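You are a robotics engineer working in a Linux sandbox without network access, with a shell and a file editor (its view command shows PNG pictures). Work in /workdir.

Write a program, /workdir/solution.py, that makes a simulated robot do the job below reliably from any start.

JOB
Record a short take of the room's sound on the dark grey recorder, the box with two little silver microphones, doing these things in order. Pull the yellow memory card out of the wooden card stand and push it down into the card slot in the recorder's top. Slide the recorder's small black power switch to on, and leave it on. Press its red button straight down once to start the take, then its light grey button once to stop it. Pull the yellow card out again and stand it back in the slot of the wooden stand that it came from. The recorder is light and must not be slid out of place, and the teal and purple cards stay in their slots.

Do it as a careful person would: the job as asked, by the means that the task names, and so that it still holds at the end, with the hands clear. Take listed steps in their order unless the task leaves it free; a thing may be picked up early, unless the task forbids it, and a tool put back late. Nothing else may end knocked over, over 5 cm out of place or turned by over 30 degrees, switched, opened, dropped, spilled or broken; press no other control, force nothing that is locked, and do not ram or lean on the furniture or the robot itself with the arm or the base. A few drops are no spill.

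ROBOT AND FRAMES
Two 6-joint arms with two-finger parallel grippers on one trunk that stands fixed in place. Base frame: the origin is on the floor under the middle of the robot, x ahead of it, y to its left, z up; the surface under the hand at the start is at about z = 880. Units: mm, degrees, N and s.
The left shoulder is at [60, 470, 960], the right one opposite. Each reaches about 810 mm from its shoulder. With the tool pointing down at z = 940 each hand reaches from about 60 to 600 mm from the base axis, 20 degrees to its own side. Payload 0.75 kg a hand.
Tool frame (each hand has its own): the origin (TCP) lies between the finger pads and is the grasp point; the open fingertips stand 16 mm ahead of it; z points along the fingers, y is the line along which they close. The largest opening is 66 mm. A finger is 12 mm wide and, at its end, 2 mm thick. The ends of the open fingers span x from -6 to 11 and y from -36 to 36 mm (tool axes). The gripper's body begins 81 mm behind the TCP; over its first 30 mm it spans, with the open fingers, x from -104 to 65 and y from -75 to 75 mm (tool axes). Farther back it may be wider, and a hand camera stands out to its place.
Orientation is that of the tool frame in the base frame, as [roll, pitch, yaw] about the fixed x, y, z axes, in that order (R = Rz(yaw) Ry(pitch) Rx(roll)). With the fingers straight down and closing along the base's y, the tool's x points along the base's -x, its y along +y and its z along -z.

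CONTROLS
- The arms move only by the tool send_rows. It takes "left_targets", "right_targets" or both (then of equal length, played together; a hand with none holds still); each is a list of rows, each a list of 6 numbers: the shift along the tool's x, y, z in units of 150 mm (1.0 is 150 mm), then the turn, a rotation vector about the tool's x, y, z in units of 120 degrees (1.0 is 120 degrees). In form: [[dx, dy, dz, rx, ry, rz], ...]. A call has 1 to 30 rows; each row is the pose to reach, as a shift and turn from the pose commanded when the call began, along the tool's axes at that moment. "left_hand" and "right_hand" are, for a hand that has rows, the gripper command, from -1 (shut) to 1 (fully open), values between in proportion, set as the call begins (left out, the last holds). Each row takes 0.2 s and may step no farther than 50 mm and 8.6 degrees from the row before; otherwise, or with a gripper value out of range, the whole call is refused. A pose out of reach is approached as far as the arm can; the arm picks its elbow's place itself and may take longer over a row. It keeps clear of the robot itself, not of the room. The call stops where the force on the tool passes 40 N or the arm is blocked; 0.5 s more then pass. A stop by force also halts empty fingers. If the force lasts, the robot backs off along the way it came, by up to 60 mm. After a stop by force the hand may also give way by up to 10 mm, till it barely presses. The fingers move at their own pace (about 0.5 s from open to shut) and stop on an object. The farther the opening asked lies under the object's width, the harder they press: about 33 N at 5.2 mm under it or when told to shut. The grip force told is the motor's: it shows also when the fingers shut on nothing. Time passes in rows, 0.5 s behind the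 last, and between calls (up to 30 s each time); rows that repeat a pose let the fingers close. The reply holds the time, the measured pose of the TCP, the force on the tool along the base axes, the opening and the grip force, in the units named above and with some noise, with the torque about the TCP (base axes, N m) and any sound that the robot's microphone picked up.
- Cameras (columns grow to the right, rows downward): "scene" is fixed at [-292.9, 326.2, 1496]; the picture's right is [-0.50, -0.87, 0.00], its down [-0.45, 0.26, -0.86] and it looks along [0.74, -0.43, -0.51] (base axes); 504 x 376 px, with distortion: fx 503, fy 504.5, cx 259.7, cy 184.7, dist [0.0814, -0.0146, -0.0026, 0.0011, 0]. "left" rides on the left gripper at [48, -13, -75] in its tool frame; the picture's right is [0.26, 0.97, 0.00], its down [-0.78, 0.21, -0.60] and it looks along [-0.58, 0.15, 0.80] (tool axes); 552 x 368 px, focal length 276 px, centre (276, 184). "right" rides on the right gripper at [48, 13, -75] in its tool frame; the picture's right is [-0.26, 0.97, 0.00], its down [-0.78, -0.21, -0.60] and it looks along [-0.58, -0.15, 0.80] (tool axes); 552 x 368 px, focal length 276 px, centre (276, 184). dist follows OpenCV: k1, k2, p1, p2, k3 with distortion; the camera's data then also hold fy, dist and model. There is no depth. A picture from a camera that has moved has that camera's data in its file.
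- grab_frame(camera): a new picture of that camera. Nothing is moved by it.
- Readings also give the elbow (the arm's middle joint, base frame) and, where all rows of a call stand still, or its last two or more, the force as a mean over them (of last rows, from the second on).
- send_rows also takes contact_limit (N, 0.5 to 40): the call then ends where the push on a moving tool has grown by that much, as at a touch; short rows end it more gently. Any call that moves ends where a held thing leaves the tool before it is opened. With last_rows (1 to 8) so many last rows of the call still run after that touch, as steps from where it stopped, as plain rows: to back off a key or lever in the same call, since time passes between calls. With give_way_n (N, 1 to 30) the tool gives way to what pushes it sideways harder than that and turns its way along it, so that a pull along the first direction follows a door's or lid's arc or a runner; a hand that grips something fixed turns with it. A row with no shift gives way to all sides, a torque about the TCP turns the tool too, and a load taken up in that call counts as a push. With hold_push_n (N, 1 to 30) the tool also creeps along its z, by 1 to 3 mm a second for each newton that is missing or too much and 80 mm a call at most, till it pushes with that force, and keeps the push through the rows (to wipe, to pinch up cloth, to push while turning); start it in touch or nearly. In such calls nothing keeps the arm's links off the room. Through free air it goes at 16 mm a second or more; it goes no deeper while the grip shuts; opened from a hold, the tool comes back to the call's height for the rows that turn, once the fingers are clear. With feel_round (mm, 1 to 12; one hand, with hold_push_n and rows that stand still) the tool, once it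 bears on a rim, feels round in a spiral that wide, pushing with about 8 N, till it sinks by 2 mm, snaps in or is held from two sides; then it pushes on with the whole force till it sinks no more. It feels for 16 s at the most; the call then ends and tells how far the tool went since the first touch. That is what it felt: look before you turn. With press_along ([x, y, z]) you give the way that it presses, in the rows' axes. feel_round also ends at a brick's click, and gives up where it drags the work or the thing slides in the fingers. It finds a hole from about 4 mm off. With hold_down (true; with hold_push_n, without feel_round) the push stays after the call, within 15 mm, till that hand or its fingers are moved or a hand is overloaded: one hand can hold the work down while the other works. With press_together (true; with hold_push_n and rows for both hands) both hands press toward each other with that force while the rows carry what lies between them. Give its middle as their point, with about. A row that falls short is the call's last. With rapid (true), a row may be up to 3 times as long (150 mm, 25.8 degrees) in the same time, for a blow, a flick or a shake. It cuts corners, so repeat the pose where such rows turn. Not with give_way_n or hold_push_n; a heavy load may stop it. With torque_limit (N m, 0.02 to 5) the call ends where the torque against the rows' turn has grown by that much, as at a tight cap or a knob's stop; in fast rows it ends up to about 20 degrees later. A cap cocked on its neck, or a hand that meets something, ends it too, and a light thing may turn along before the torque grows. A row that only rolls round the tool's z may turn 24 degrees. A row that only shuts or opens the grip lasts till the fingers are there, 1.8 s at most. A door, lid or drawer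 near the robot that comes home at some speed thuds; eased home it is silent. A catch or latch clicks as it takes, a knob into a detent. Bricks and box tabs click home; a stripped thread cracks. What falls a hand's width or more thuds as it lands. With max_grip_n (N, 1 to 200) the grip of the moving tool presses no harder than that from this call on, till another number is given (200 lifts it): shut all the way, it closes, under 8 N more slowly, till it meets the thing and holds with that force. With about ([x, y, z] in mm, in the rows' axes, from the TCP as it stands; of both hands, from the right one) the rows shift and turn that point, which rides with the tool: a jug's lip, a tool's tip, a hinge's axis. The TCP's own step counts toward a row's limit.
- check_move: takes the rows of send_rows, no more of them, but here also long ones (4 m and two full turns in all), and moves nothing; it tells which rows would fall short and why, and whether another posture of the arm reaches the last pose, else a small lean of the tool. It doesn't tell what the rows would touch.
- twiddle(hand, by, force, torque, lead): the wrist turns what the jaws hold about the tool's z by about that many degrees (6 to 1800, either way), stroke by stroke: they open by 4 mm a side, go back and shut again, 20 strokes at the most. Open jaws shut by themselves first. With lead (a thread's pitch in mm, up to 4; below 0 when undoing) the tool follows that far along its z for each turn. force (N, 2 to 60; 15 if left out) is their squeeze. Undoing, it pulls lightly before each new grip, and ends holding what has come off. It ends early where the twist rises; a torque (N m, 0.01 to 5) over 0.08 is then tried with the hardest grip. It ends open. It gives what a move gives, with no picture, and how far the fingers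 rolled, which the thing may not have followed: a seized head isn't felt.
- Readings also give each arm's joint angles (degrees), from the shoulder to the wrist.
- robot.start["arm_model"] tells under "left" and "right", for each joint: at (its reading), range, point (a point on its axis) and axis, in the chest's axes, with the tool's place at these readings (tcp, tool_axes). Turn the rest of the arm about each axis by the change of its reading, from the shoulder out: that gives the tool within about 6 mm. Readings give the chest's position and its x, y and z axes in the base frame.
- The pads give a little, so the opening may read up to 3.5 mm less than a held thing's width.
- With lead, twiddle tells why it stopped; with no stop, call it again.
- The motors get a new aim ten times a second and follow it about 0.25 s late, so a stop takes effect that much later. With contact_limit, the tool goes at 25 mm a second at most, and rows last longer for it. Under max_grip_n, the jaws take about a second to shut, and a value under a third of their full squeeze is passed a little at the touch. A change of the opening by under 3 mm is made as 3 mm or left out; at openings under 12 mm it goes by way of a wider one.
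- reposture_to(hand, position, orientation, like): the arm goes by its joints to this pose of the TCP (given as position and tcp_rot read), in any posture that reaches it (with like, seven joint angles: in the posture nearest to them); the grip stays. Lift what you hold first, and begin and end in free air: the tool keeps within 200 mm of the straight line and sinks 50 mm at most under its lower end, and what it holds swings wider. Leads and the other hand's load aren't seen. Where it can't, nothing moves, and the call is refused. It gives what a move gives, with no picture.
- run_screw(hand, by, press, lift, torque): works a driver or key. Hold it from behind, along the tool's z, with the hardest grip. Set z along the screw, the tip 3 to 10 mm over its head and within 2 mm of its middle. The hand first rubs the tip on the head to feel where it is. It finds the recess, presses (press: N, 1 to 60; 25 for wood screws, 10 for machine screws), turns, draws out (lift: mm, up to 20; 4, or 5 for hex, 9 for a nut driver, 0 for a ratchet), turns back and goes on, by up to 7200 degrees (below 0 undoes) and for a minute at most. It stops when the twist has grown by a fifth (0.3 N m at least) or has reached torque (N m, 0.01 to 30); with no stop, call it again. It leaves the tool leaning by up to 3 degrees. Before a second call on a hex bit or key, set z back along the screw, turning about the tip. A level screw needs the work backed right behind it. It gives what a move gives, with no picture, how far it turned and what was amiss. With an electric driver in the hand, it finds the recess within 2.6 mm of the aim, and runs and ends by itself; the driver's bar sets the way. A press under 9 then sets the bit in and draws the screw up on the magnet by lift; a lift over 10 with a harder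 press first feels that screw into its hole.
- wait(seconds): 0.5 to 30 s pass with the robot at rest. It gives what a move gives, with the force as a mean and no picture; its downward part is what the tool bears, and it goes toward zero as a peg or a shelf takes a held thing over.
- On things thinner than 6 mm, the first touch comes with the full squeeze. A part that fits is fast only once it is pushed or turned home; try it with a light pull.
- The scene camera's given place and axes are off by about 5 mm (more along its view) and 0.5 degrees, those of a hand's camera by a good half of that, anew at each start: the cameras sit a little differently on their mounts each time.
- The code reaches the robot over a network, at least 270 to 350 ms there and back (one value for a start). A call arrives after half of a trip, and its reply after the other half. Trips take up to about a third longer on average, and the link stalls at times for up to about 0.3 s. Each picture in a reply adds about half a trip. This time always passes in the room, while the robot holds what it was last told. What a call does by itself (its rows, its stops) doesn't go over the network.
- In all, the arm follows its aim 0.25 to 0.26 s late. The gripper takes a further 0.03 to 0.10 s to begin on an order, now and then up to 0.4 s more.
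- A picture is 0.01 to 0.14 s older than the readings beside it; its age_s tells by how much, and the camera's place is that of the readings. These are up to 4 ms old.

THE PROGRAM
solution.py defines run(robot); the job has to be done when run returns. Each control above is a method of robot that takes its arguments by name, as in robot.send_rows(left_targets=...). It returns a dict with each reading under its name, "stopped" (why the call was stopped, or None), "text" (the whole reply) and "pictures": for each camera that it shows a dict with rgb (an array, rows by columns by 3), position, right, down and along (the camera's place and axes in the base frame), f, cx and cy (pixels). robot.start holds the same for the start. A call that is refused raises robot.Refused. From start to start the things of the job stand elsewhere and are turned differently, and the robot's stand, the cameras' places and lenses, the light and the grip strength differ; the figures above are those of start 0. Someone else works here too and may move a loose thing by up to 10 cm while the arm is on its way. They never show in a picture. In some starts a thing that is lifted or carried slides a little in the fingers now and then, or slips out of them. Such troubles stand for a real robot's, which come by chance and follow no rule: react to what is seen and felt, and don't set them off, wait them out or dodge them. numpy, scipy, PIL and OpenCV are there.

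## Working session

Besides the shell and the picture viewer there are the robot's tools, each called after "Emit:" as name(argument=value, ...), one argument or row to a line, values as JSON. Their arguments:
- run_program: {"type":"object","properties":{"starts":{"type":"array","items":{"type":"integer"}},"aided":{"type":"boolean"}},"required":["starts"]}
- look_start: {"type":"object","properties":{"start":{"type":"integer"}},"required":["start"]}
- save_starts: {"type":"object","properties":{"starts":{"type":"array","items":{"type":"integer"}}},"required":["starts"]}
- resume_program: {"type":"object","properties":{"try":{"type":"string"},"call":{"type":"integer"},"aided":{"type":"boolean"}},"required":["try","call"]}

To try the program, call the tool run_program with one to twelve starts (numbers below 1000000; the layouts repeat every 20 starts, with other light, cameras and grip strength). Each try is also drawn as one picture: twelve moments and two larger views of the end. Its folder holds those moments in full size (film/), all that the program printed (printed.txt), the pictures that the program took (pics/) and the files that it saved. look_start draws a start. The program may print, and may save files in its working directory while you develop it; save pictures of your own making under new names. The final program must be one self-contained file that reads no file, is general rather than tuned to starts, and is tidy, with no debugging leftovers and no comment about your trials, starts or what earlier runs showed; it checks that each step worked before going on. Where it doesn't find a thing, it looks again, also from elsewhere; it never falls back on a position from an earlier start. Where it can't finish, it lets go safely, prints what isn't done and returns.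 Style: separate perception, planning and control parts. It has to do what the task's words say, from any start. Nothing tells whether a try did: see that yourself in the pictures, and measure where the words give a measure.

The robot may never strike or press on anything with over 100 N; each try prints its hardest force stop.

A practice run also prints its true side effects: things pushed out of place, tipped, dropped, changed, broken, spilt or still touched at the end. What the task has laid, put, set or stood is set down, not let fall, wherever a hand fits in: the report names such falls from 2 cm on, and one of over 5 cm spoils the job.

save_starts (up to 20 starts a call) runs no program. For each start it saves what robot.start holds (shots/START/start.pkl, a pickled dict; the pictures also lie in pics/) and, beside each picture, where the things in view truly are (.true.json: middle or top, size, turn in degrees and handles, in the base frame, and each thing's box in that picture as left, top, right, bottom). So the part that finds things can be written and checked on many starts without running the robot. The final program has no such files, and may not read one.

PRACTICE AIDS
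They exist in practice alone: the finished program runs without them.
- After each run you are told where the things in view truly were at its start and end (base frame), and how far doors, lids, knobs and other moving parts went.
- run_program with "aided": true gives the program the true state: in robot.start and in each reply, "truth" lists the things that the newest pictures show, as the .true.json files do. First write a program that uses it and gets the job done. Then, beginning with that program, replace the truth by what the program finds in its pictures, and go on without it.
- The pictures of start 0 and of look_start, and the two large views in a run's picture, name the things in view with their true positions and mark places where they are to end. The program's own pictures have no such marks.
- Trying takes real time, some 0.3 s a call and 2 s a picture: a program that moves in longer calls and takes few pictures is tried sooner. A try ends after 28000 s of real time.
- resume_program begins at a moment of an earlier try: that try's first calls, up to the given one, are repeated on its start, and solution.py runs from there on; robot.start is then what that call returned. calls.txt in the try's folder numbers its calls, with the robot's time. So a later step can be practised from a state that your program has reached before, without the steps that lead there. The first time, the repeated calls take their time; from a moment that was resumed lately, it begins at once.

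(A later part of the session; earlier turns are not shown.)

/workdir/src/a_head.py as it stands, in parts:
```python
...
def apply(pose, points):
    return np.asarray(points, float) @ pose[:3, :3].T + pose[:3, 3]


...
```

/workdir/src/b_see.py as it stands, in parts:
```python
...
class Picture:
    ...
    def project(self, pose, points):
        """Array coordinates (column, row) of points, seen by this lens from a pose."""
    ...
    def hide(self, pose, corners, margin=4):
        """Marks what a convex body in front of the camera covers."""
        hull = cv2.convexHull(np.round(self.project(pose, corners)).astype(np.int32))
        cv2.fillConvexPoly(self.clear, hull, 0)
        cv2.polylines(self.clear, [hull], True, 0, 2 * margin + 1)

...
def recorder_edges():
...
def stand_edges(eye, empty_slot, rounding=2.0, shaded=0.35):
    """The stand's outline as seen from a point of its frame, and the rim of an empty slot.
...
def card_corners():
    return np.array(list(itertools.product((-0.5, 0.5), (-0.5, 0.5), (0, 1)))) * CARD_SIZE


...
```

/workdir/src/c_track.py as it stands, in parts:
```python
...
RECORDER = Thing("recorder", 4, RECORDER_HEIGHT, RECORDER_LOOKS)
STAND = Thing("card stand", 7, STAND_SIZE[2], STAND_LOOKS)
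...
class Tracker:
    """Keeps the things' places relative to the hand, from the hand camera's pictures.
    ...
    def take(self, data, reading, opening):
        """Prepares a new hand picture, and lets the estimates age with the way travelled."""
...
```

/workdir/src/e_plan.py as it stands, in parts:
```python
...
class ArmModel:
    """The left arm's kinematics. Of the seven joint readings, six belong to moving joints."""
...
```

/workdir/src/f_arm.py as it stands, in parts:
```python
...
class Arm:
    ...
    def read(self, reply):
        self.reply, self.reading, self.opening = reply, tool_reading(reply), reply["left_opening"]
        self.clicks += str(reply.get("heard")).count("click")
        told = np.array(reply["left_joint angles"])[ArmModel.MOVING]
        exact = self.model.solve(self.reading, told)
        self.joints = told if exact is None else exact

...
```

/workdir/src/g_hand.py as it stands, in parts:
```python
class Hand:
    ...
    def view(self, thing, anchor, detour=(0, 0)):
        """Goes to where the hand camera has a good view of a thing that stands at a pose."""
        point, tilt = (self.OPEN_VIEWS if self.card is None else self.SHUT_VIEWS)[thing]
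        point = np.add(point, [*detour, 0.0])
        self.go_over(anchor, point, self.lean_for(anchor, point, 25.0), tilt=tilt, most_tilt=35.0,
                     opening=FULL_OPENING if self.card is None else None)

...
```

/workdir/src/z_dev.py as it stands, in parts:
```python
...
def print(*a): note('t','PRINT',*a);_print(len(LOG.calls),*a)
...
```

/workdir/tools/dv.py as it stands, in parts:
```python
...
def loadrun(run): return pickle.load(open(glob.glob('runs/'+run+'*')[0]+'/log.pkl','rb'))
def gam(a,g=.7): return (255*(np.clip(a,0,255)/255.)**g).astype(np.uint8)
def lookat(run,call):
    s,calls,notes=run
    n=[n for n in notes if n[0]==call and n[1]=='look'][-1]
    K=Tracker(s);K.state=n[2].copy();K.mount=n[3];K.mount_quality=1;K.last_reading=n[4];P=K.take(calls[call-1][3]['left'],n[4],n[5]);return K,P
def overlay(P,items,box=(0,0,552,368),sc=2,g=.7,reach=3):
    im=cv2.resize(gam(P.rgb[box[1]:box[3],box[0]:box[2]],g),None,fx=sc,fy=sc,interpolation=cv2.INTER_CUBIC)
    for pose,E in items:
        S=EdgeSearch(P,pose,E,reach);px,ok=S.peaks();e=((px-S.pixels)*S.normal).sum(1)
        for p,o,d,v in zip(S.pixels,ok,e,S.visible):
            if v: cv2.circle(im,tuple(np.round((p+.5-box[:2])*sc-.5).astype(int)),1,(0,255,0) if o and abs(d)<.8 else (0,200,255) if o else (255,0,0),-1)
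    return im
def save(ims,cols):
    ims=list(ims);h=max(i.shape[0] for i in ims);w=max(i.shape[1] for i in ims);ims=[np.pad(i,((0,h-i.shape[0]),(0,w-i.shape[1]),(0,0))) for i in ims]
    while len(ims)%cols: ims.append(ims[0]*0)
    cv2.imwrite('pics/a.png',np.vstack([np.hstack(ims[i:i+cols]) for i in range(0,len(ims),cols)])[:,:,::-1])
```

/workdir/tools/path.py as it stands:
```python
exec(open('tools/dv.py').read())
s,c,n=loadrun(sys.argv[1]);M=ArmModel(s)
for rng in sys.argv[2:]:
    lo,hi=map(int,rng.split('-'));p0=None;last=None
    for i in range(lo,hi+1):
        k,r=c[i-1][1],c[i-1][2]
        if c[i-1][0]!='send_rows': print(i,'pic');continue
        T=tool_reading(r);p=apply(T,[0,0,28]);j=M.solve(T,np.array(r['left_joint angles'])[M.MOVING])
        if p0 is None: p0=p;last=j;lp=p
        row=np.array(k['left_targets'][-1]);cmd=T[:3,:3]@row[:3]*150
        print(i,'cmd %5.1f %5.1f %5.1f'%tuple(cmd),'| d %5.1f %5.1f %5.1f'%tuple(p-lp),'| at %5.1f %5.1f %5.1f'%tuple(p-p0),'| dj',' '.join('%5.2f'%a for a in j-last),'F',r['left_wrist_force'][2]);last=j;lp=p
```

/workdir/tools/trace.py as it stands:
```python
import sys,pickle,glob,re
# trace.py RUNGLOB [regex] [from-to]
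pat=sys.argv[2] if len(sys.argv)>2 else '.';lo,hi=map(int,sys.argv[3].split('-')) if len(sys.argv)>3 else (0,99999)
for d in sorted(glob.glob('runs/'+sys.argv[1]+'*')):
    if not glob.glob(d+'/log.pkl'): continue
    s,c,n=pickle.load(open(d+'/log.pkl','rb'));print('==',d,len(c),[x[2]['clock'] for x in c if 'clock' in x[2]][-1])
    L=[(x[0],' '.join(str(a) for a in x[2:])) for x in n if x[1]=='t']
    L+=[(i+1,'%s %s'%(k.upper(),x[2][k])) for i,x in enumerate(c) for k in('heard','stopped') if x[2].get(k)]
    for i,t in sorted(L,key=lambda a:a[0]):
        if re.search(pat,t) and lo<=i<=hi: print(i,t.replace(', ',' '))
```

Emit:
run_program(
  starts=[1,2,3,7],
  aided=true,
)

```text
start 1: the program ran to its end; ended at 313 s after 247 calls; force stops 0; side effects: none; picture: runs/015_start1/film.png
truly, at the start (base frame, mm): memory card middle [443.0, 45.0, 902.0], turned -90.0 degrees; recorder's card slot top [488.0, 125.0, 906.0], turned -90.0 degrees; recorder power switch middle [429.0, 120.0, 923.0], slid to 0.0 (shut 0.0, open 12.0); recorder's red button middle [435.0, 235.0, 920.0], slid to -0.0 (shut 0.0, open 2.0); recorder's grey button middle [435.0, 190.0, 920.0], slid to -0.0 (shut 0.0, open 2.0); card stand's left slot top [443.0, 45.0, 886.0], turned -90.0 degrees; lid middle [430.0, -744.0, 1058.0], turned -68.0 degrees; effects pan knob middle [410.0, -535.0, 951.0], turned to 135.0 degrees (shut 0.0, open 270.0); phones knob middle [466.0, -596.0, 960.0], turned to 60.0 degrees (shut 0.0, open 270.0); effects send knob middle [440.0, -534.0, 957.0], turned to 135.0 degrees (shut 0.0, open 270.0); effects bass knob middle [471.0, -532.0, 961.0], turned to 135.0 degrees (shut 0.0, open 270.0); aux pan knob middle [408.0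, -504.0, 951.0], turned to 135.0 degrees (shut 0.0, open 270.0); aux send knob middle [439.0, -503.0, 957.0], turned to 135.0 degrees (shut 0.0, open 270.0); main fader middle [319.0, -600.0, 939.0], slid to -0.0 (shut 0.0, open 56.0); effects channel fader middle [317.0, -539.0, 939.0], slid to -0.0 (shut 0.0, open 56.0); guitar lead middle [570.0, -459.0, 1152.0]
truly, at the end (base frame, mm): memory card middle [442.0, 46.0, 902.0], turned -87.0 degrees; recorder's card slot top [489.0, 125.0, 906.0], turned -90.0 degrees; recorder power switch middle [442.0, 120.0, 923.0], slid to 11.6 (shut 0.0, open 12.0); recorder's red button middle [436.0, 235.0, 920.0], slid to -0.0 (shut 0.0, open 2.0); recorder's grey button middle [436.0, 190.0, 920.0], slid to -0.0 (shut 0.0, open 2.0); card stand's left slot top [442.0, 46.0, 886.0], turned -89.0 degrees; lid middle [430.0, -744.0, 1058.0], turned -68.0 degrees; effects pan knob middle [410.0, -535.0, 951.0], turned to 135.0 degrees (shut 0.0, open 270.0); phones knob middle [466.0, -596.0, 960.0], turned to 60.0 degrees (shut 0.0, open 270.0); effects send knob middle [440.0, -534.0, 957.0], turned to 135.0 degrees (shut 0.0, open 270.0); effects bass knob middle [471.0, -532.0, 961.0], turned to 135.0 degrees (shut 0.0, open 270.0); aux pan knob middle [408.0, -504.0, 951.0], turned to 135.0 degrees (shut 0.0, open 270.0); aux send knob middle [439.0, -503.0, 957.0], turned to 135.0 degrees (shut 0.0, open 270.0); main fader middle [319.0, -600.0, 939.0], slid to -0.0 (shut 0.0, open 56.0); effects channel fader middle [317.0, -539.0, 939.0], slid to -0.0 (shut 0.0, open 56.0); guitar lead middle [570.0, -459.0, 1152.0]
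truly, parts that move: recorder power switch slides from 0 (shut) to 12 (open) mm: 0 at the start, 0 to 11.6 on the way, 11.6 at the end; recorder's red button slides from 0 (shut) to 2 (open) mm: -0 at the start, -0 to 2 on the way, -0 at the end; recorder's grey button slides from 0 (shut) to 2 (open) mm: -0 at the start, -0 to 2 on the way, -0 at the end; effects pan knob turns from 0 (shut) to 270 (open) degrees: 135 at the start, 135 to 135 on the way, 135 at the end; phones knob turns from 0 (shut) to 270 (open) degrees: 60 at the start, 60 to 60 on the way, 60 at the end; effects send knob turns from 0 (shut) to 270 (open) degrees: 135 at the start, 135 to 135 on the way, 135 at the end; effects bass knob turns from 0 (shut) to 270 (open) degrees: 135 at the start, 135 to 135 on the way, 135 at the end; aux pan knob turns from 0 (shut) to 270 (open) degrees: 135 at the start, 135 to 135 on the way, 135 at the end
40 Trying again: the recorder isn't where it was.
47 Trying again: the recorder isn't where it was.
54 Trying again: the recorder isn't where it was.
61 Trying again: the recorder isn't where it was.
68 Trying again: the recorder isn't where it was.
244 The take is recorded and the yellow card is back in the stand.

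start 2: the program ran to its end; ended at 47 s after 22 calls; force stops 0; side effects: none; picture: runs/015_start2/film.png
truly, at the start (base frame, mm): memory card middle [276.0, 45.0, 902.0], turned -90.0 degrees; recorder's card slot top [321.0, 125.0, 906.0], turned -90.0 degrees; recorder power switch middle [262.0, 120.0, 923.0], slid to 0.0 (shut 0.0, open 12.0); recorder's red button middle [268.0, 235.0, 920.0], slid to -0.0 (shut 0.0, open 2.0); recorder's grey button middle [268.0, 190.0, 920.0], slid to -0.0 (shut 0.0, open 2.0); card stand's left slot top [276.0, 45.0, 886.0], turned -90.0 degrees; lid middle [380.0, -744.0, 1058.0], turned -68.0 degrees; guitar lead middle [520.0, -459.0, 1152.0]; phones knob middle [416.0, -596.0, 960.0], turned to 60.0 degrees (shut 0.0, open 270.0); effects send knob middle [390.0, -534.0, 957.0], turned to 135.0 degrees (shut 0.0, open 270.0); effects bass knob middle [421.0, -532.0, 961.0], turned to 135.0 degrees (shut 0.0, open 270.0); phantom power switch middle [454.0, -566.0, 964.0], slid to -0.0 (shut 0.0, open 12.0); mixer power switch middle [456.0, -598.0, 964.0], slid to -0.0 (shut 0.0, open 12.0); effects treble knob middle [452.0, -531.0, 966.0], turned to 135.0 degrees (shut 0.0, open 270.0); effects pan knob middle [360.0, -535.0, 951.0], turned to 135.0 degrees (shut 0.0, open 270.0); aux send knob middle [389.0, -503.0, 957.0], turned to 135.0 degrees (shut 0.0, open 270.0)
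truly, at the end (base frame, mm): memory card middle [276.0, 45.0, 902.0], turned -90.0 degrees; recorder's card slot top [321.0, 125.0, 906.0], turned -90.0 degrees; recorder power switch middle [262.0, 120.0, 923.0], slid to 0.0 (shut 0.0, open 12.0); recorder's red button middle [268.0, 235.0, 920.0], slid to -0.0 (shut 0.0, open 2.0); recorder's grey button middle [268.0, 190.0, 920.0], slid to -0.0 (shut 0.0, open 2.0); card stand's left slot top [276.0, 45.0, 886.0], turned -90.0 degrees; lid middle [380.0, -744.0, 1058.0], turned -68.0 degrees; guitar lead middle [520.0, -459.0, 1152.0]; phones knob middle [416.0, -596.0, 960.0], turned to 60.0 degrees (shut 0.0, open 270.0); effects send knob middle [390.0, -534.0, 957.0], turned to 135.0 degrees (shut 0.0, open 270.0); effects bass knob middle [421.0, -532.0, 961.0], turned to 135.0 degrees (shut 0.0, open 270.0); phantom power switch middle [454.0, -566.0, 964.0], slid to -0.0 (shut 0.0, open 12.0); mixer power switch middle [456.0, -598.0, 964.0], slid to -0.0 (shut 0.0, open 12.0); effects treble knob middle [452.0, -531.0, 966.0], turned to 135.0 degrees (shut 0.0, open 270.0); effects pan knob middle [360.0, -535.0, 951.0], turned to 135.0 degrees (shut 0.0, open 270.0); aux send knob middle [389.0, -503.0, 957.0], turned to 135.0 degrees (shut 0.0, open 270.0)
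truly, parts that move: recorder power switch slides from 0 (shut) to 12 (open) mm: 0 at the start, 0 to 0 on the way, 0 at the end; recorder's red button slides from 0 (shut) to 2 (open) mm: -0 at the start, -0 to -0 on the way, -0 at the end; recorder's grey button slides from 0 (shut) to 2 (open) mm: -0 at the start, -0 to -0 on the way, -0 at the end; phones knob turns from 0 (shut) to 270 (open) degrees: 60 at the start, 60 to 60 on the way, 60 at the end; effects send knob turns from 0 (shut) to 270 (open) degrees: 135 at the start, 135 to 135 on the way, 135 at the end; effects bass knob turns from 0 (shut) to 270 (open) degrees: 135 at the start, 135 to 135 on the way, 135 at the end; phantom power switch slides from 0 (shut) to 12 (open) mm: -0 at the start, -0 to -0 on the way, -0 at the end; mixer power switch slides from 0 (shut) to 12 (open) mm: -0 at the start, -0 to -0 on the way, -0 at the end
19 Stopped because the card stand can't be found. Not done: finding the recorder and the yellow card; putting the yellow card into the recorder; switching the recorder on; starting the take; stopping the take; standing the yellow card back in its slot.

start 3: the program ran to its end; ended at 251 s after 203 calls; force stops 0; side effects: none; picture: runs/015_start3/film.png
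truly, at the start (base frame, mm): memory card middle [435.0, 45.0, 902.0], turned -90.0 degrees; recorder's card slot top [480.0, 125.0, 906.0], turned -90.0 degrees; recorder's red button middle [427.0, 235.0, 920.0], slid to -0.0 (shut 0.0, open 2.0); recorder's grey button middle [427.0, 190.0, 920.0], slid to -0.0 (shut 0.0, open 2.0); card stand's left slot top [435.0, 45.0, 886.0], turned -90.0 degrees; lid middle [380.0, -744.0, 1058.0], turned -68.0 degrees; guitar lead middle [520.0, -459.0, 1152.0]; phones knob middle [416.0, -596.0, 960.0], turned to 60.0 degrees (shut 0.0, open 270.0); effects send knob middle [390.0, -534.0, 957.0], turned to 135.0 degrees (shut 0.0, open 270.0); effects bass knob middle [421.0, -532.0, 961.0], turned to 135.0 degrees (shut 0.0, open 270.0); mixer power switch middle [456.0, -598.0, 964.0], slid to -0.0 (shut 0.0, open 12.0); phantom power switch middle [454.0, -566.0, 964.0], slid to -0.0 (shut 0.0, open 12.0); effects treble knob middle [452.0, -531.0, 966.0], turned to 135.0 degrees (shut 0.0, open 270.0); effects pan knob middle [360.0, -535.0, 951.0], turned to 135.0 degrees (shut 0.0, open 270.0); aux send knob middle [389.0, -503.0, 957.0], turned to 135.0 degrees (shut 0.0, open 270.0); aux bass knob middle [419.0, -501.0, 961.0], turned to 135.0 degrees (shut 0.0, open 270.0)
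truly, at the end (base frame, mm): memory card middle [435.0, 43.0, 902.0], turned -89.0 degrees; recorder's card slot top [480.0, 124.0, 906.0], turned -90.0 degrees; recorder power switch middle [433.0, 119.0, 923.0], slid to 12.0 (shut 0.0, open 12.0); recorder's red button middle [427.0, 234.0, 920.0], slid to -0.0 (shut 0.0, open 2.0); recorder's grey button middle [427.0, 189.0, 920.0], slid to -0.0 (shut 0.0, open 2.0); card stand's left slot top [436.0, 44.0, 886.0], turned -90.0 degrees; lid middle [380.0, -744.0, 1058.0], turned -68.0 degrees; guitar lead middle [520.0, -459.0, 1152.0]; phones knob middle [416.0, -596.0, 960.0], turned to 60.0 degrees (shut 0.0, open 270.0); effects send knob middle [390.0, -534.0, 957.0], turned to 135.0 degrees (shut 0.0, open 270.0); effects bass knob middle [421.0, -532.0, 961.0], turned to 135.0 degrees (shut 0.0, open 270.0); mixer power switch middle [456.0, -598.0, 964.0], slid to -0.0 (shut 0.0, open 12.0); phantom power switch middle [454.0, -566.0, 964.0], slid to -0.0 (shut 0.0, open 12.0); effects treble knob middle [452.0, -531.0, 966.0], turned to 135.0 degrees (shut 0.0, open 270.0); effects pan knob middle [360.0, -535.0, 951.0], turned to 135.0 degrees (shut 0.0, open 270.0); aux send knob middle [389.0, -503.0, 957.0], turned to 135.0 degrees (shut 0.0, open 270.0)
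truly, parts that move: recorder's red button slides from 0 (shut) to 2 (open) mm: -0 at the start, -0 to 2 on the way, -0 at the end; recorder's grey button slides from 0 (shut) to 2 (open) mm: -0 at the start, -0 to 2 on the way, -0 at the end; phones knob turns from 0 (shut) to 270 (open) degrees: 60 at the start, 60 to 60 on the way, 60 at the end; effects send knob turns from 0 (shut) to 270 (open) degrees: 135 at the start, 135 to 135 on the way, 135 at the end; effects bass knob turns from 0 (shut) to 270 (open) degrees: 135 at the start, 135 to 135 on the way, 135 at the end; mixer power switch slides from 0 (shut) to 12 (open) mm: -0 at the start, -0 to -0 on the way, -0 at the end; phantom power switch slides from 0 (shut) to 12 (open) mm: -0 at the start, -0 to -0 on the way, -0 at the end; effects treble knob turns from 0 (shut) to 270 (open) degrees: 135 at the start, 135 to 135 on the way, 135 at the end
201 The take is recorded and the yellow card is back in the stand.

start 7: the program ran to its end; ended at 179 s after 122 calls; force stops 0; side effects: none; picture: runs/015_start7/film.png
truly, at the start (base frame, mm): memory card middle [543.0, 45.0, 902.0], turned -90.0 degrees; recorder's card slot top [588.0, 125.0, 906.0], turned -90.0 degrees; recorder power switch middle [529.0, 120.0, 923.0], slid to 0.0 (shut 0.0, open 12.0); recorder's red button middle [535.0, 235.0, 920.0], slid to -0.0 (shut 0.0, open 2.0); recorder's grey button middle [535.0, 190.0, 920.0], slid to -0.0 (shut 0.0, open 2.0); card stand's left slot top [543.0, 45.0, 886.0], turned -90.0 degrees; effects channel fader middle [367.0, -539.0, 939.0], slid to -0.0 (shut 0.0, open 56.0); aux channel fader middle [365.0, -508.0, 939.0], slid to -0.0 (shut 0.0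, open 56.0); main fader middle [369.0, -600.0, 939.0], slid to -0.0 (shut 0.0, open 56.0); computer channel fader middle [364.0, -477.0, 939.0], slid to -0.0 (shut 0.0, open 56.0); keys channel fader middle [363.0, -446.0, 939.0], slid to -0.0 (shut 0.0, open 56.0); headphones middle [490.0, 520.0, 917.0], turned -70.0 degrees; guitar channel fader middle [361.0, -415.0, 939.0], slid to -0.0 (shut 0.0, open 56.0); effects pan knob middle [460.0, -535.0, 951.0], turned to 135.0 degrees (shut 0.0, open 270.0); aux pan knob middle [458.0, -504.0, 951.0], turned to 135.0 degrees (shut 0.0, open 270.0); computer pan knob middle [457.0, -473.0, 951.0], turned to 135.0 degrees (shut 0.0, open 270.0)
truly, at the end (base frame, mm): memory card middle [497.0, -1.0, 896.0], turned -87.0 degrees; recorder's card slot top [587.0, 125.0, 906.0], turned -90.0 degrees; recorder power switch middle [528.0, 121.0, 923.0], slid to 0.0 (shut 0.0, open 12.0); recorder's red button middle [534.0, 236.0, 920.0], slid to -0.0 (shut 0.0, open 2.0); recorder's grey button middle [534.0, 191.0, 920.0], slid to -0.0 (shut 0.0, open 2.0); card stand's left slot top [542.0, 45.0, 886.0], turned -90.0 degrees; effects channel fader middle [367.0, -539.0, 939.0], slid to -0.0 (shut 0.0, open 56.0); aux channel fader middle [365.0, -508.0, 939.0], slid to -0.0 (shut 0.0, open 56.0); main fader middle [369.0, -600.0, 939.0], slid to -0.0 (shut 0.0, open 56.0); computer channel fader middle [364.0, -477.0, 939.0], slid to -0.0 (shut 0.0, open 56.0); keys channel fader middle [363.0, -446.0, 939.0], slid to -0.0 (shut 0.0, open 56.0); headphones middle [490.0, 520.0, 917.0], turned -70.0 degrees; guitar channel fader middle [361.0, -415.0, 939.0], slid to -0.0 (shut 0.0, open 56.0); effects pan knob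 middle [460.0, -535.0, 951.0], turned to 135.0 degrees (shut 0.0, open 270.0); aux pan knob middle [458.0, -504.0, 951.0], turned to 135.0 degrees (shut 0.0, open 270.0); computer pan knob middle [457.0, -473.0, 951.0], turned to 135.0 degrees (shut 0.0, open 270.0)
truly, parts that move: recorder power switch slides from 0 (shut) to 12 (open) mm: 0 at the start, 0 to 0 on the way, 0 at the end; recorder's red button slides from 0 (shut) to 2 (open) mm: -0 at the start, -0 to -0 on the way, -0 at the end; recorder's grey button slides from 0 (shut) to 2 (open) mm: -0 at the start, -0 to -0 on the way, -0 at the end; effects channel fader slides from 0 (shut) to 56 (open) mm: -0 at the start, -0 to -0 on the way, -0 at the end; aux channel fader slides from 0 (shut) to 56 (open) mm: -0 at the start, -0 to -0 on the way, -0 at the end; main fader slides from 0 (shut) to 56 (open) mm: -0 at the start, -0 to -0 on the way, -0 at the end; computer channel fader slides from 0 (shut) to 56 (open) mm: -0 at the start, -0 to -0 on the way, -0 at the end; keys channel fader slides from 0 (shut) to 56 (open) mm: -0 at the start, -0 to -0 on the way, -0 at the end
17 Trying again: the fingers are blocked above the card.
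45 Trying again: the recorder isn't where it was.
55 Trying again: the recorder isn't where it was.
80 Trying again: the recorder isn't where it was.
89 Trying again: the recorder isn't where it was.
95 Trying again: the recorder isn't where it was.
101 Stopped because the recorder isn't where it was. Not done: putting the yellow card into the recorder; switching the recorder on; starting the take; stopping the take; standing the yellow card back in its slot.
```

```bash
cd /workdir; python tools/trace.py 015_start2 | cut -c1-110; python tools/trace.py 015 'False|lower|card T|unmoved|HEARD|like|travel|share' | cut -c1-70 | paste - - - | column -t -s$'\t' | cut -c1-220
```

```text
== runs/015_start2 22 46.5
0 calib 0.87 [45.9 -14.6 -72.8]
1 guess True [303.0 170.0 0.0]
2 guess True [279.0 -4.0 0.0]
4 calib 0.93 [45.9 -14.6 -72.9]
4 relocate reco 0.43 [293.0 174.4 0.0]
4 refine reco True (311 354) [2.2 -2.3 -0.6 884.4 296.1 177.9 3.2 279.0 -4.0 0.0]
6 refine reco True (310 345) [2.1 -2.2 -2.1 884.5 296.9 177.6 1.6 279.7 -4.2 0.0]
8 relocate card 0.65 [269.9 2.3 0.0]
8 refine card True (107 112) [2.0 -2.4 -2.2 880.3 296.9 177.6 1.5 273.6 0.6 1.4]
10 relocate card 0.68 [276.7 -1.8 0.0]
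10 refine card True (96 96) [2.1 -2.7 -2.3 881.8 297.0 177.6 1.4 274.6 -0.6 0.8]
13 guess True [279.0 -4.0 0.0]
15 relocate card 0.68 [271.0 2.9 0.0]
15 refine card True (109 114) [2.1 -3.1 -2.4 880.7 297.0 177.6 1.3 274.2 0.7 1.0]
17 relocate card 0.41 [275.0 4.2 0.0]
17 refine card True (59 59) [2.1 -3.1 -2.5 880.7 297.0 177.6 1.2 275.8 -2.4 1.3]
19 relocate card 0.7 [275.3 0.2 0.0]
19 refine card True (95 95) [2.1 -3.2 -2.5 882.1 297.0 177.6 1.2 275.3 -0.7 0.8]
19 PRINT Stopped because the card stand can't be found. Not done: finding the recorder and the yellow card; pubash: column: command not found
```

```bash
cd /workdir; python - <<'E'
p='tools/dv.py';s=open(p).read()
a=s.index("def lookat");b=s.index("def overlay")
s=s[:a]+'''def lookat(run,call):
    s,calls,notes=run
    n=[n for n in notes if n[0]==call and n[1]=='look'][-1]
    K=Tracker(s);K.state=n[2].copy();K.mount=n[3];K.mount_quality=1;K.last_reading=n[4];K.empty_slot=n[8];P=K.take(calls[call-1][3]['left'],n[4],n[5])
    if n[9] is not None: P.hide(K.mount,apply(n[9],card_corners()))
    return K,P,(STAND if n[6] else RECORDER)
def fitpic(run,call,box=(0,0,552,368),sc=1):
    K,P,th=lookat(run,call);v=K.view(th,P);E=recorder_edges() if th is RECORDER else stand_edges(v[:3,3],K.empty_slot)
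    P.rgb=P.rgb*(.75+.25*P.clear[...,None]);im=overlay(P,[(v,E)],box,sc);cv2.putText(im,str(call),(4,16),0,.55,(0,255,255),2);return im
'''+s[b:]
open(p,'w').write(s)
E
cat > tools/fp.py <<'E'
# fp.py box scale cols run:call,call run:call
exec(open('tools/dv.py').read())
box=tuple(map(int,sys.argv[1].split(',')));ims=[]
for a in sys.argv[4:]:
    r,cs=a.split(':');run=loadrun(r);ims+=[fitpic(run,int(c),box,float(sys.argv[2])) for c in cs.split(',')]
save(ims,int(sys.argv[3]))
E
python tools/trace.py 015_start[137] 'False|lower|card T|HEARD|like|travel|share' | sed 's/\[[-0-9. ]\{30,\}\]//' | paste - - - - | cut -c1-220; python tools/fp.py 130,0,430,260 1.5 3 015_start2:8,10 015_start1:40,47 015_start7:45,55
```

```text
== runs/015_start1 247 313.3	8 refine card True (97 100) 	10 refine card True (115 117) 	10 yellow_share 0.99
10 yellow_share 0.0	10 yellow_share 0.0	12 refine card True (91 91) 	14 refine card True (60 60) 
27 lower [0.1 -0.2 14.2] 2.4	28 refine card True (52 53) 	33 lower [-0.3 0.3 7.8] 0.0	38 refine card True (114 114) 
38 card True 1.41 [0.6 -0.3 -0.9 -1.0] [-2.9 -0.6 36.0] 24.0	40 refine reco False (40 82) 	45 refine card True (111 111) 	45 card True 1.48 [0.2 0.1 0.4 0.4] [-3.1 -0.9 35.5] 24.4
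47 refine reco False (39 81) 	52 refine card True (112 112) 	52 card True 1.48 [0.1 0.1 0.0 0.2] [-3.2 -0.9 35.4] 24.6	54 refine reco False (41 71) 
59 refine card True (112 112) 	59 card True 1.48 [0.0 0.1 0.1 0.0] [-3.3 -1.0 35.3] 24.6	61 refine reco False (42 71) 	66 refine card True (113 113) 
66 card True 1.45 [-0.2 0.1 0.2 0.1] [-3.3 -0.7 35.1] 24.7	68 refine reco False (40 85) 	73 refine card True (112 112) 	73 card True 1.51 [-0.1 0.0 -0.0 0.1] [-3.4 -0.7 35.0] 24.8
90 lower [0.3 -0.4 6.9] 4.2	94 lower [-0.1 0.1 2.4] 0.2	101 lower [-0.1 0.0 -4.8] 1.7	114 lower [0.7 -1.4 -12.9] 7.5
119 yellow_share 1.0	121 switch_travel 0.2	139 lower [-0.0 0.6 4.9] 1.0	146 switch_travel 11.8
148 likeness 1.0	155 lower [-1.2 0.8 5.6] 0.0	156 HEARD click	159 likeness 0.19
161 likeness 0.18	170 lower [0.7 0.1 5.8] 0.0	171 HEARD click	174 likeness 0.87
190 lower [-0.9 0.0 13.6] 0.4	196 lower [0.3 0.1 7.8] 0.4	201 refine card True (115 115) 	201 card True 1.41 [0.0 -0.2 -0.2 -1.1] [-3.0 -0.0 35.3] 24.1
203 refine card True (69 70) 	205 refine card True (57 57) 	213 lower [-0.9 0.7 7.0] 0.0	214 refine card True (53 53) 
220 lower [0.2 -0.5 2.8] 2.7	226 lower [0.2 -0.0 -4.8] 0.7	239 lower [0.9 -1.8 -12.5] 7.9	244 refine card True (91 91) 
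244 yellow_share 1.0	== runs/015_start3 203 251.3	8 refine card True (107 107) 	10 refine card True (113 113) 
10 yellow_share 1.0	10 yellow_share 0.0	10 yellow_share 0.0	12 refine card True (76 77) 
14 refine card True (48 48) 	26 lower [-0.7 -0.4 14.1] 2.6	27 refine card True (44 44) 	31 lower [0.2 -0.4 8.4] 0.8
36 refine card True (104 104) 	36 card True 1.01 [0.1 0.1 -0.3 -0.9] [-4.1 -0.1 35.5] 24.1	50 lower [-0.4 -0.3 7.5] 1.9	56 lower [0.2 0.1 2.0] 0.7
63 lower [0.1 -0.4 -6.1] 0.9	73 lower [0.9 -1.1 -11.5] 7.9	78 yellow_share 0.92	80 switch_travel 0.0
97 lower [0.6 -0.2 5.5] 2.0	104 switch_travel 12.0	106 likeness 1.0	115 lower [0.4 -0.4 6.6] 0.0
116 HEARD click	119 likeness 0.21	121 likeness 0.21	128 lower [-0.6 1.0 6.2] 0.6
129 HEARD click	132 likeness 0.85	146 lower [0.0 0.7 14.4] 0.0	154 lower [-0.3 -0.7 8.2] 2.5
159 refine card True (95 95) 	159 card True 1.13 [0.1 -0.4 -1.3 0.1] [-4.7 -0.1 36.1] 25.3	161 refine card True (53 55) 	163 refine card True (51 53) 
172 lower [0.7 -0.9 7.3] 3.5	173 refine card True (45 45) 	177 lower [-0.1 -0.1 1.8] 0.1	182 lower [0.8 0.9 -5.3] 0.0
196 lower [1.4 -1.4 -14.1] 8.1	201 refine card True (94 94) 	201 yellow_share 1.0	== runs/015_start7 122 179.0
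8 refine card True (135 136) 	10 refine card True (132 136) 	10 yellow_share 1.0	10 yellow_share 0.0
10 yellow_share 0.0	12 refine card True (107 107) 	14 refine card True (48 48) 	14 lower [-4.4 1.1 13.3] 0.0
15 refine card True (30 49) 	17 lower [-0.3 0.4 20.6] 9.6	20 refine card True (131 136) 	22 refine card True (100 100) 
24 refine card True (54 54) 	31 lower [-0.2 0.1 13.3] 0.0	32 refine card True (50 50) 	38 lower [-0.4 0.3 7.7] 2.0
43 refine card True (92 94) 	43 card True 1.17 [0.3 -0.9 -3.1 3.8] [-9.0 -0.4 35.7] 39.3	45 refine reco False (21 33) 	51 refine card True (92 92) 
51 card True 1.14 [0.1 0.1 0.2 -0.0] [-9.0 -0.4 35.4] 39.3	55 refine reco False (26 32) 	58 refine reco False (83 176) 	60 refine reco False (66 188) 
60 refine reco False (113 207) 	62 refine reco False (109 188) 	64 refine reco False (29 283) 	66 refine reco False (29 213) 
72 refine reco False (17 164) 	78 refine card True (92 92) 	78 card True 1.31 [0.4 1.0 1.5 -2.3] [-7.8 -0.7 34.1] 37.0	80 refine reco False (23 25) 
85 refine card True (93 93) 	85 card True 1.37 [0.3 0.8 1.4 2.8] [-8.8 -1.0 32.0] 39.8	89 refine reco False (21 22) 	93 refine card True (94 94) 
93 card True 1.44 [0.2 -0.2 -0.8 -2.7] [-8.2 -1.3 33.2] 37.1	95 refine reco False (27 36) 	99 refine card True (93 94) 	99 card True 1.44 [0.1 -0.1 -0.1 -0.5] [-8.0 -1.4 33.4] 36.7
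101 refine reco False (20 36) 	118 lower [-0.0 -0.5 -18.0] 3.3		
```

View /workdir/pics/a.png

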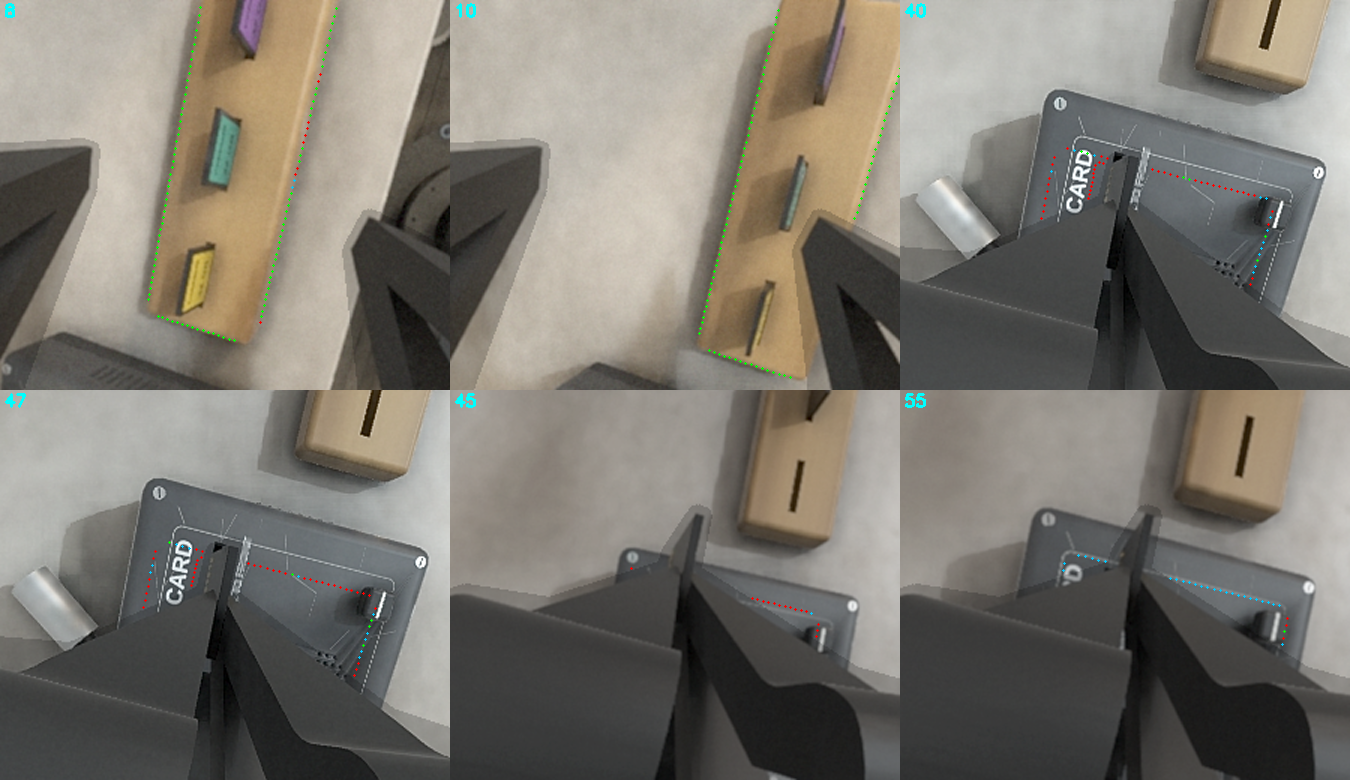

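```bash
cd /workdir; python tools/path.py 015_start7 9-25; python - <<'E'
exec(open('tools/dv.py').read())
run=loadrun('015_start7');M=ArmModel(run[0])
for i in (9,11,13,16,17,19,21,23):
    r=run[1][i-1][2];print(i,r['left_joint angles'],r['left_position'],r['left_tcp_rot'],len(run[1][i-1][1]['left_targets']),[l for l in r['text'].split('\n') if 'reach' in l or 'short' in l])
ims=[]
for r,call in (('015_start3',80),('015_start1',121),('014',112),('014',172)):
    K,P,th=lookat(loadrun(r),call);pose=K.view(RECORDER,P)
    X,Y=np.meshgrid(np.arange(65,-65,-.2),np.arange(-35,-95,-.2),indexing='ij')
    uv=P.project(pose,np.stack([X,Y,X*0],-1)).astype(np.float32)
    o=gam(cv2.remap(P.rgb,uv,None,cv2.INTER_CUBIC));ims.append(o)
    g=o.mean(2)
    for sx in (1,-1):
        m=(np.hypot(X-sx*47,Y+77)<6);w=np.clip(g-np.median(g[m])-25,0,40)*m
        print(r,call,'screw',(w*X).sum()/w.sum(),(w*Y).sum()/w.sum(),np.sqrt((w>20).sum()*.04/np.pi))
save(ims,4)
E
```

```text
9 cmd   2.8  13.3  20.7 | d   0.0   0.0   0.0 | at   0.0   0.0   0.0 | dj  0.00  0.00  0.00  0.00  0.00  0.00 F -1.6
10 pic
11 cmd  17.6  30.3 -32.8 | d  20.4  31.6  -1.0 | at  20.4  31.6  -1.0 | dj -8.65 18.80 -37.18 10.94 37.23  8.01 F -3.9
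12 pic
13 cmd  -5.8   3.6 -11.5 | d  -8.4   5.6 -42.8 | at  12.0  37.2 -43.8 | dj  0.25 -1.56 10.36 -0.27 -5.43 -2.62 F -1.4
14 pic
15 pic
16 cmd   2.4   1.7  -1.2 | d   1.9  -0.9   4.1 | at  13.9  36.3 -39.7 | dj -0.02 -0.57  0.50  0.12 -0.80 -0.45 F -4.9
17 cmd   1.1   0.3  -1.2 | d   1.7   0.7   3.1 | at  15.6  36.9 -36.6 | dj -0.13  0.02 -0.60 -0.07  0.30  0.09 F -7.5
18 cmd   1.3  -0.9  29.7 | d   1.7  -0.9  38.0 | at  17.3  36.0   1.5 | dj -0.11  1.34 -9.65 -0.46  6.94  3.58 F -7.3
19 cmd -39.6 -28.7   2.9 | d -22.1 -28.8  10.4 | at  -4.8   7.2  11.9 | dj  8.39 -21.09 40.15 -9.47 -39.79 -10.45 F -0.7
20 pic
21 cmd  14.2  27.9 -45.8 | d  24.2  24.8 -14.1 | at  19.4  32.0  -2.2 | dj -8.02 20.06 -37.28  9.24 36.67  9.79 F -5.7
22 pic
23 cmd  -1.3   4.2 -28.1 | d  -1.8   3.0 -27.2 | at  17.7  35.0 -29.4 | dj -0.44  0.38  4.42  1.29 -2.59 -2.21 F 3.6
24 pic
25 cmd  -0.4   0.4  -1.2 | d  -0.4   0.3  -2.1 | at  17.3  35.3 -31.5 | dj -0.04  0.07  0.27  0.14 -0.10 -0.23 F 3.5
9 [40.7, 35.8, 0.0, 64.8, 17.7, 43.3, 110.8] [516.1, 23.0, 957.8] [-152.1, -28.4, -108.0] 2 []
11 [32.1, 54.8, 0.0, 27.3, 28.5, 80.8, 119.0] [545.7, 54.7, 958.5] [-179.2, -33.2, -92.9] 6 []
13 [32.3, 53.0, 0.0, 38.2, 28.4, 75.0, 116.2] [538.1, 59.4, 916.2] [178.4, -31.1, -91.5] 3 []
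16 [32.3, 52.4, 0.0, 38.5, 28.4, 74.4, 115.9] [539.6, 58.7, 920.2] [179.4, -31.6, -92.0] 1 []
17 [32.2, 52.5, 0.0, 37.9, 28.4, 74.7, 115.9] [541.2, 59.4, 923.3] [179.7, -31.7, -92.1] 1 []
19 [40.4, 32.7, 0.0, 68.5, 18.4, 41.7, 109.0] [511.0, 30.5, 969.3] [-150.5, -28.5, -109.3] 7 []
21 [32.4, 52.9, 0.0, 30.9, 27.6, 78.6, 118.9] [544.3, 54.9, 957.4] [-178.5, -32.6, -92.6] 7 []
23 [32.0, 53.2, 0.0, 35.5, 29.0, 75.9, 116.6] [543.3, 57.8, 930.2] [179.5, -32.5, -91.8] 3 []
015_start3 80 screw 48.795237555278135 -78.59588955663968 1.9314740138231286
015_start3 80 screw -48.80551238465435 -78.54045167557128 2.095871281671733
015_start1 121 screw 48.92179246717673 -78.31831499974714 2.062188177498708
015_start1 121 screw -48.578735255571736 -78.58822083879484 1.9609139259794632
014 112 screw 48.7460922063664 -78.54923161361205 1.977080019204319
014 112 screw -48.71006919198004 -78.52701770845611 2.1079862454783043
014 172 screw 48.607173187341196 -78.62333021765318 1.9963065333312566
014 172 screw -49.559980355244335 -78.33640337235062 2.5557227675339487
```

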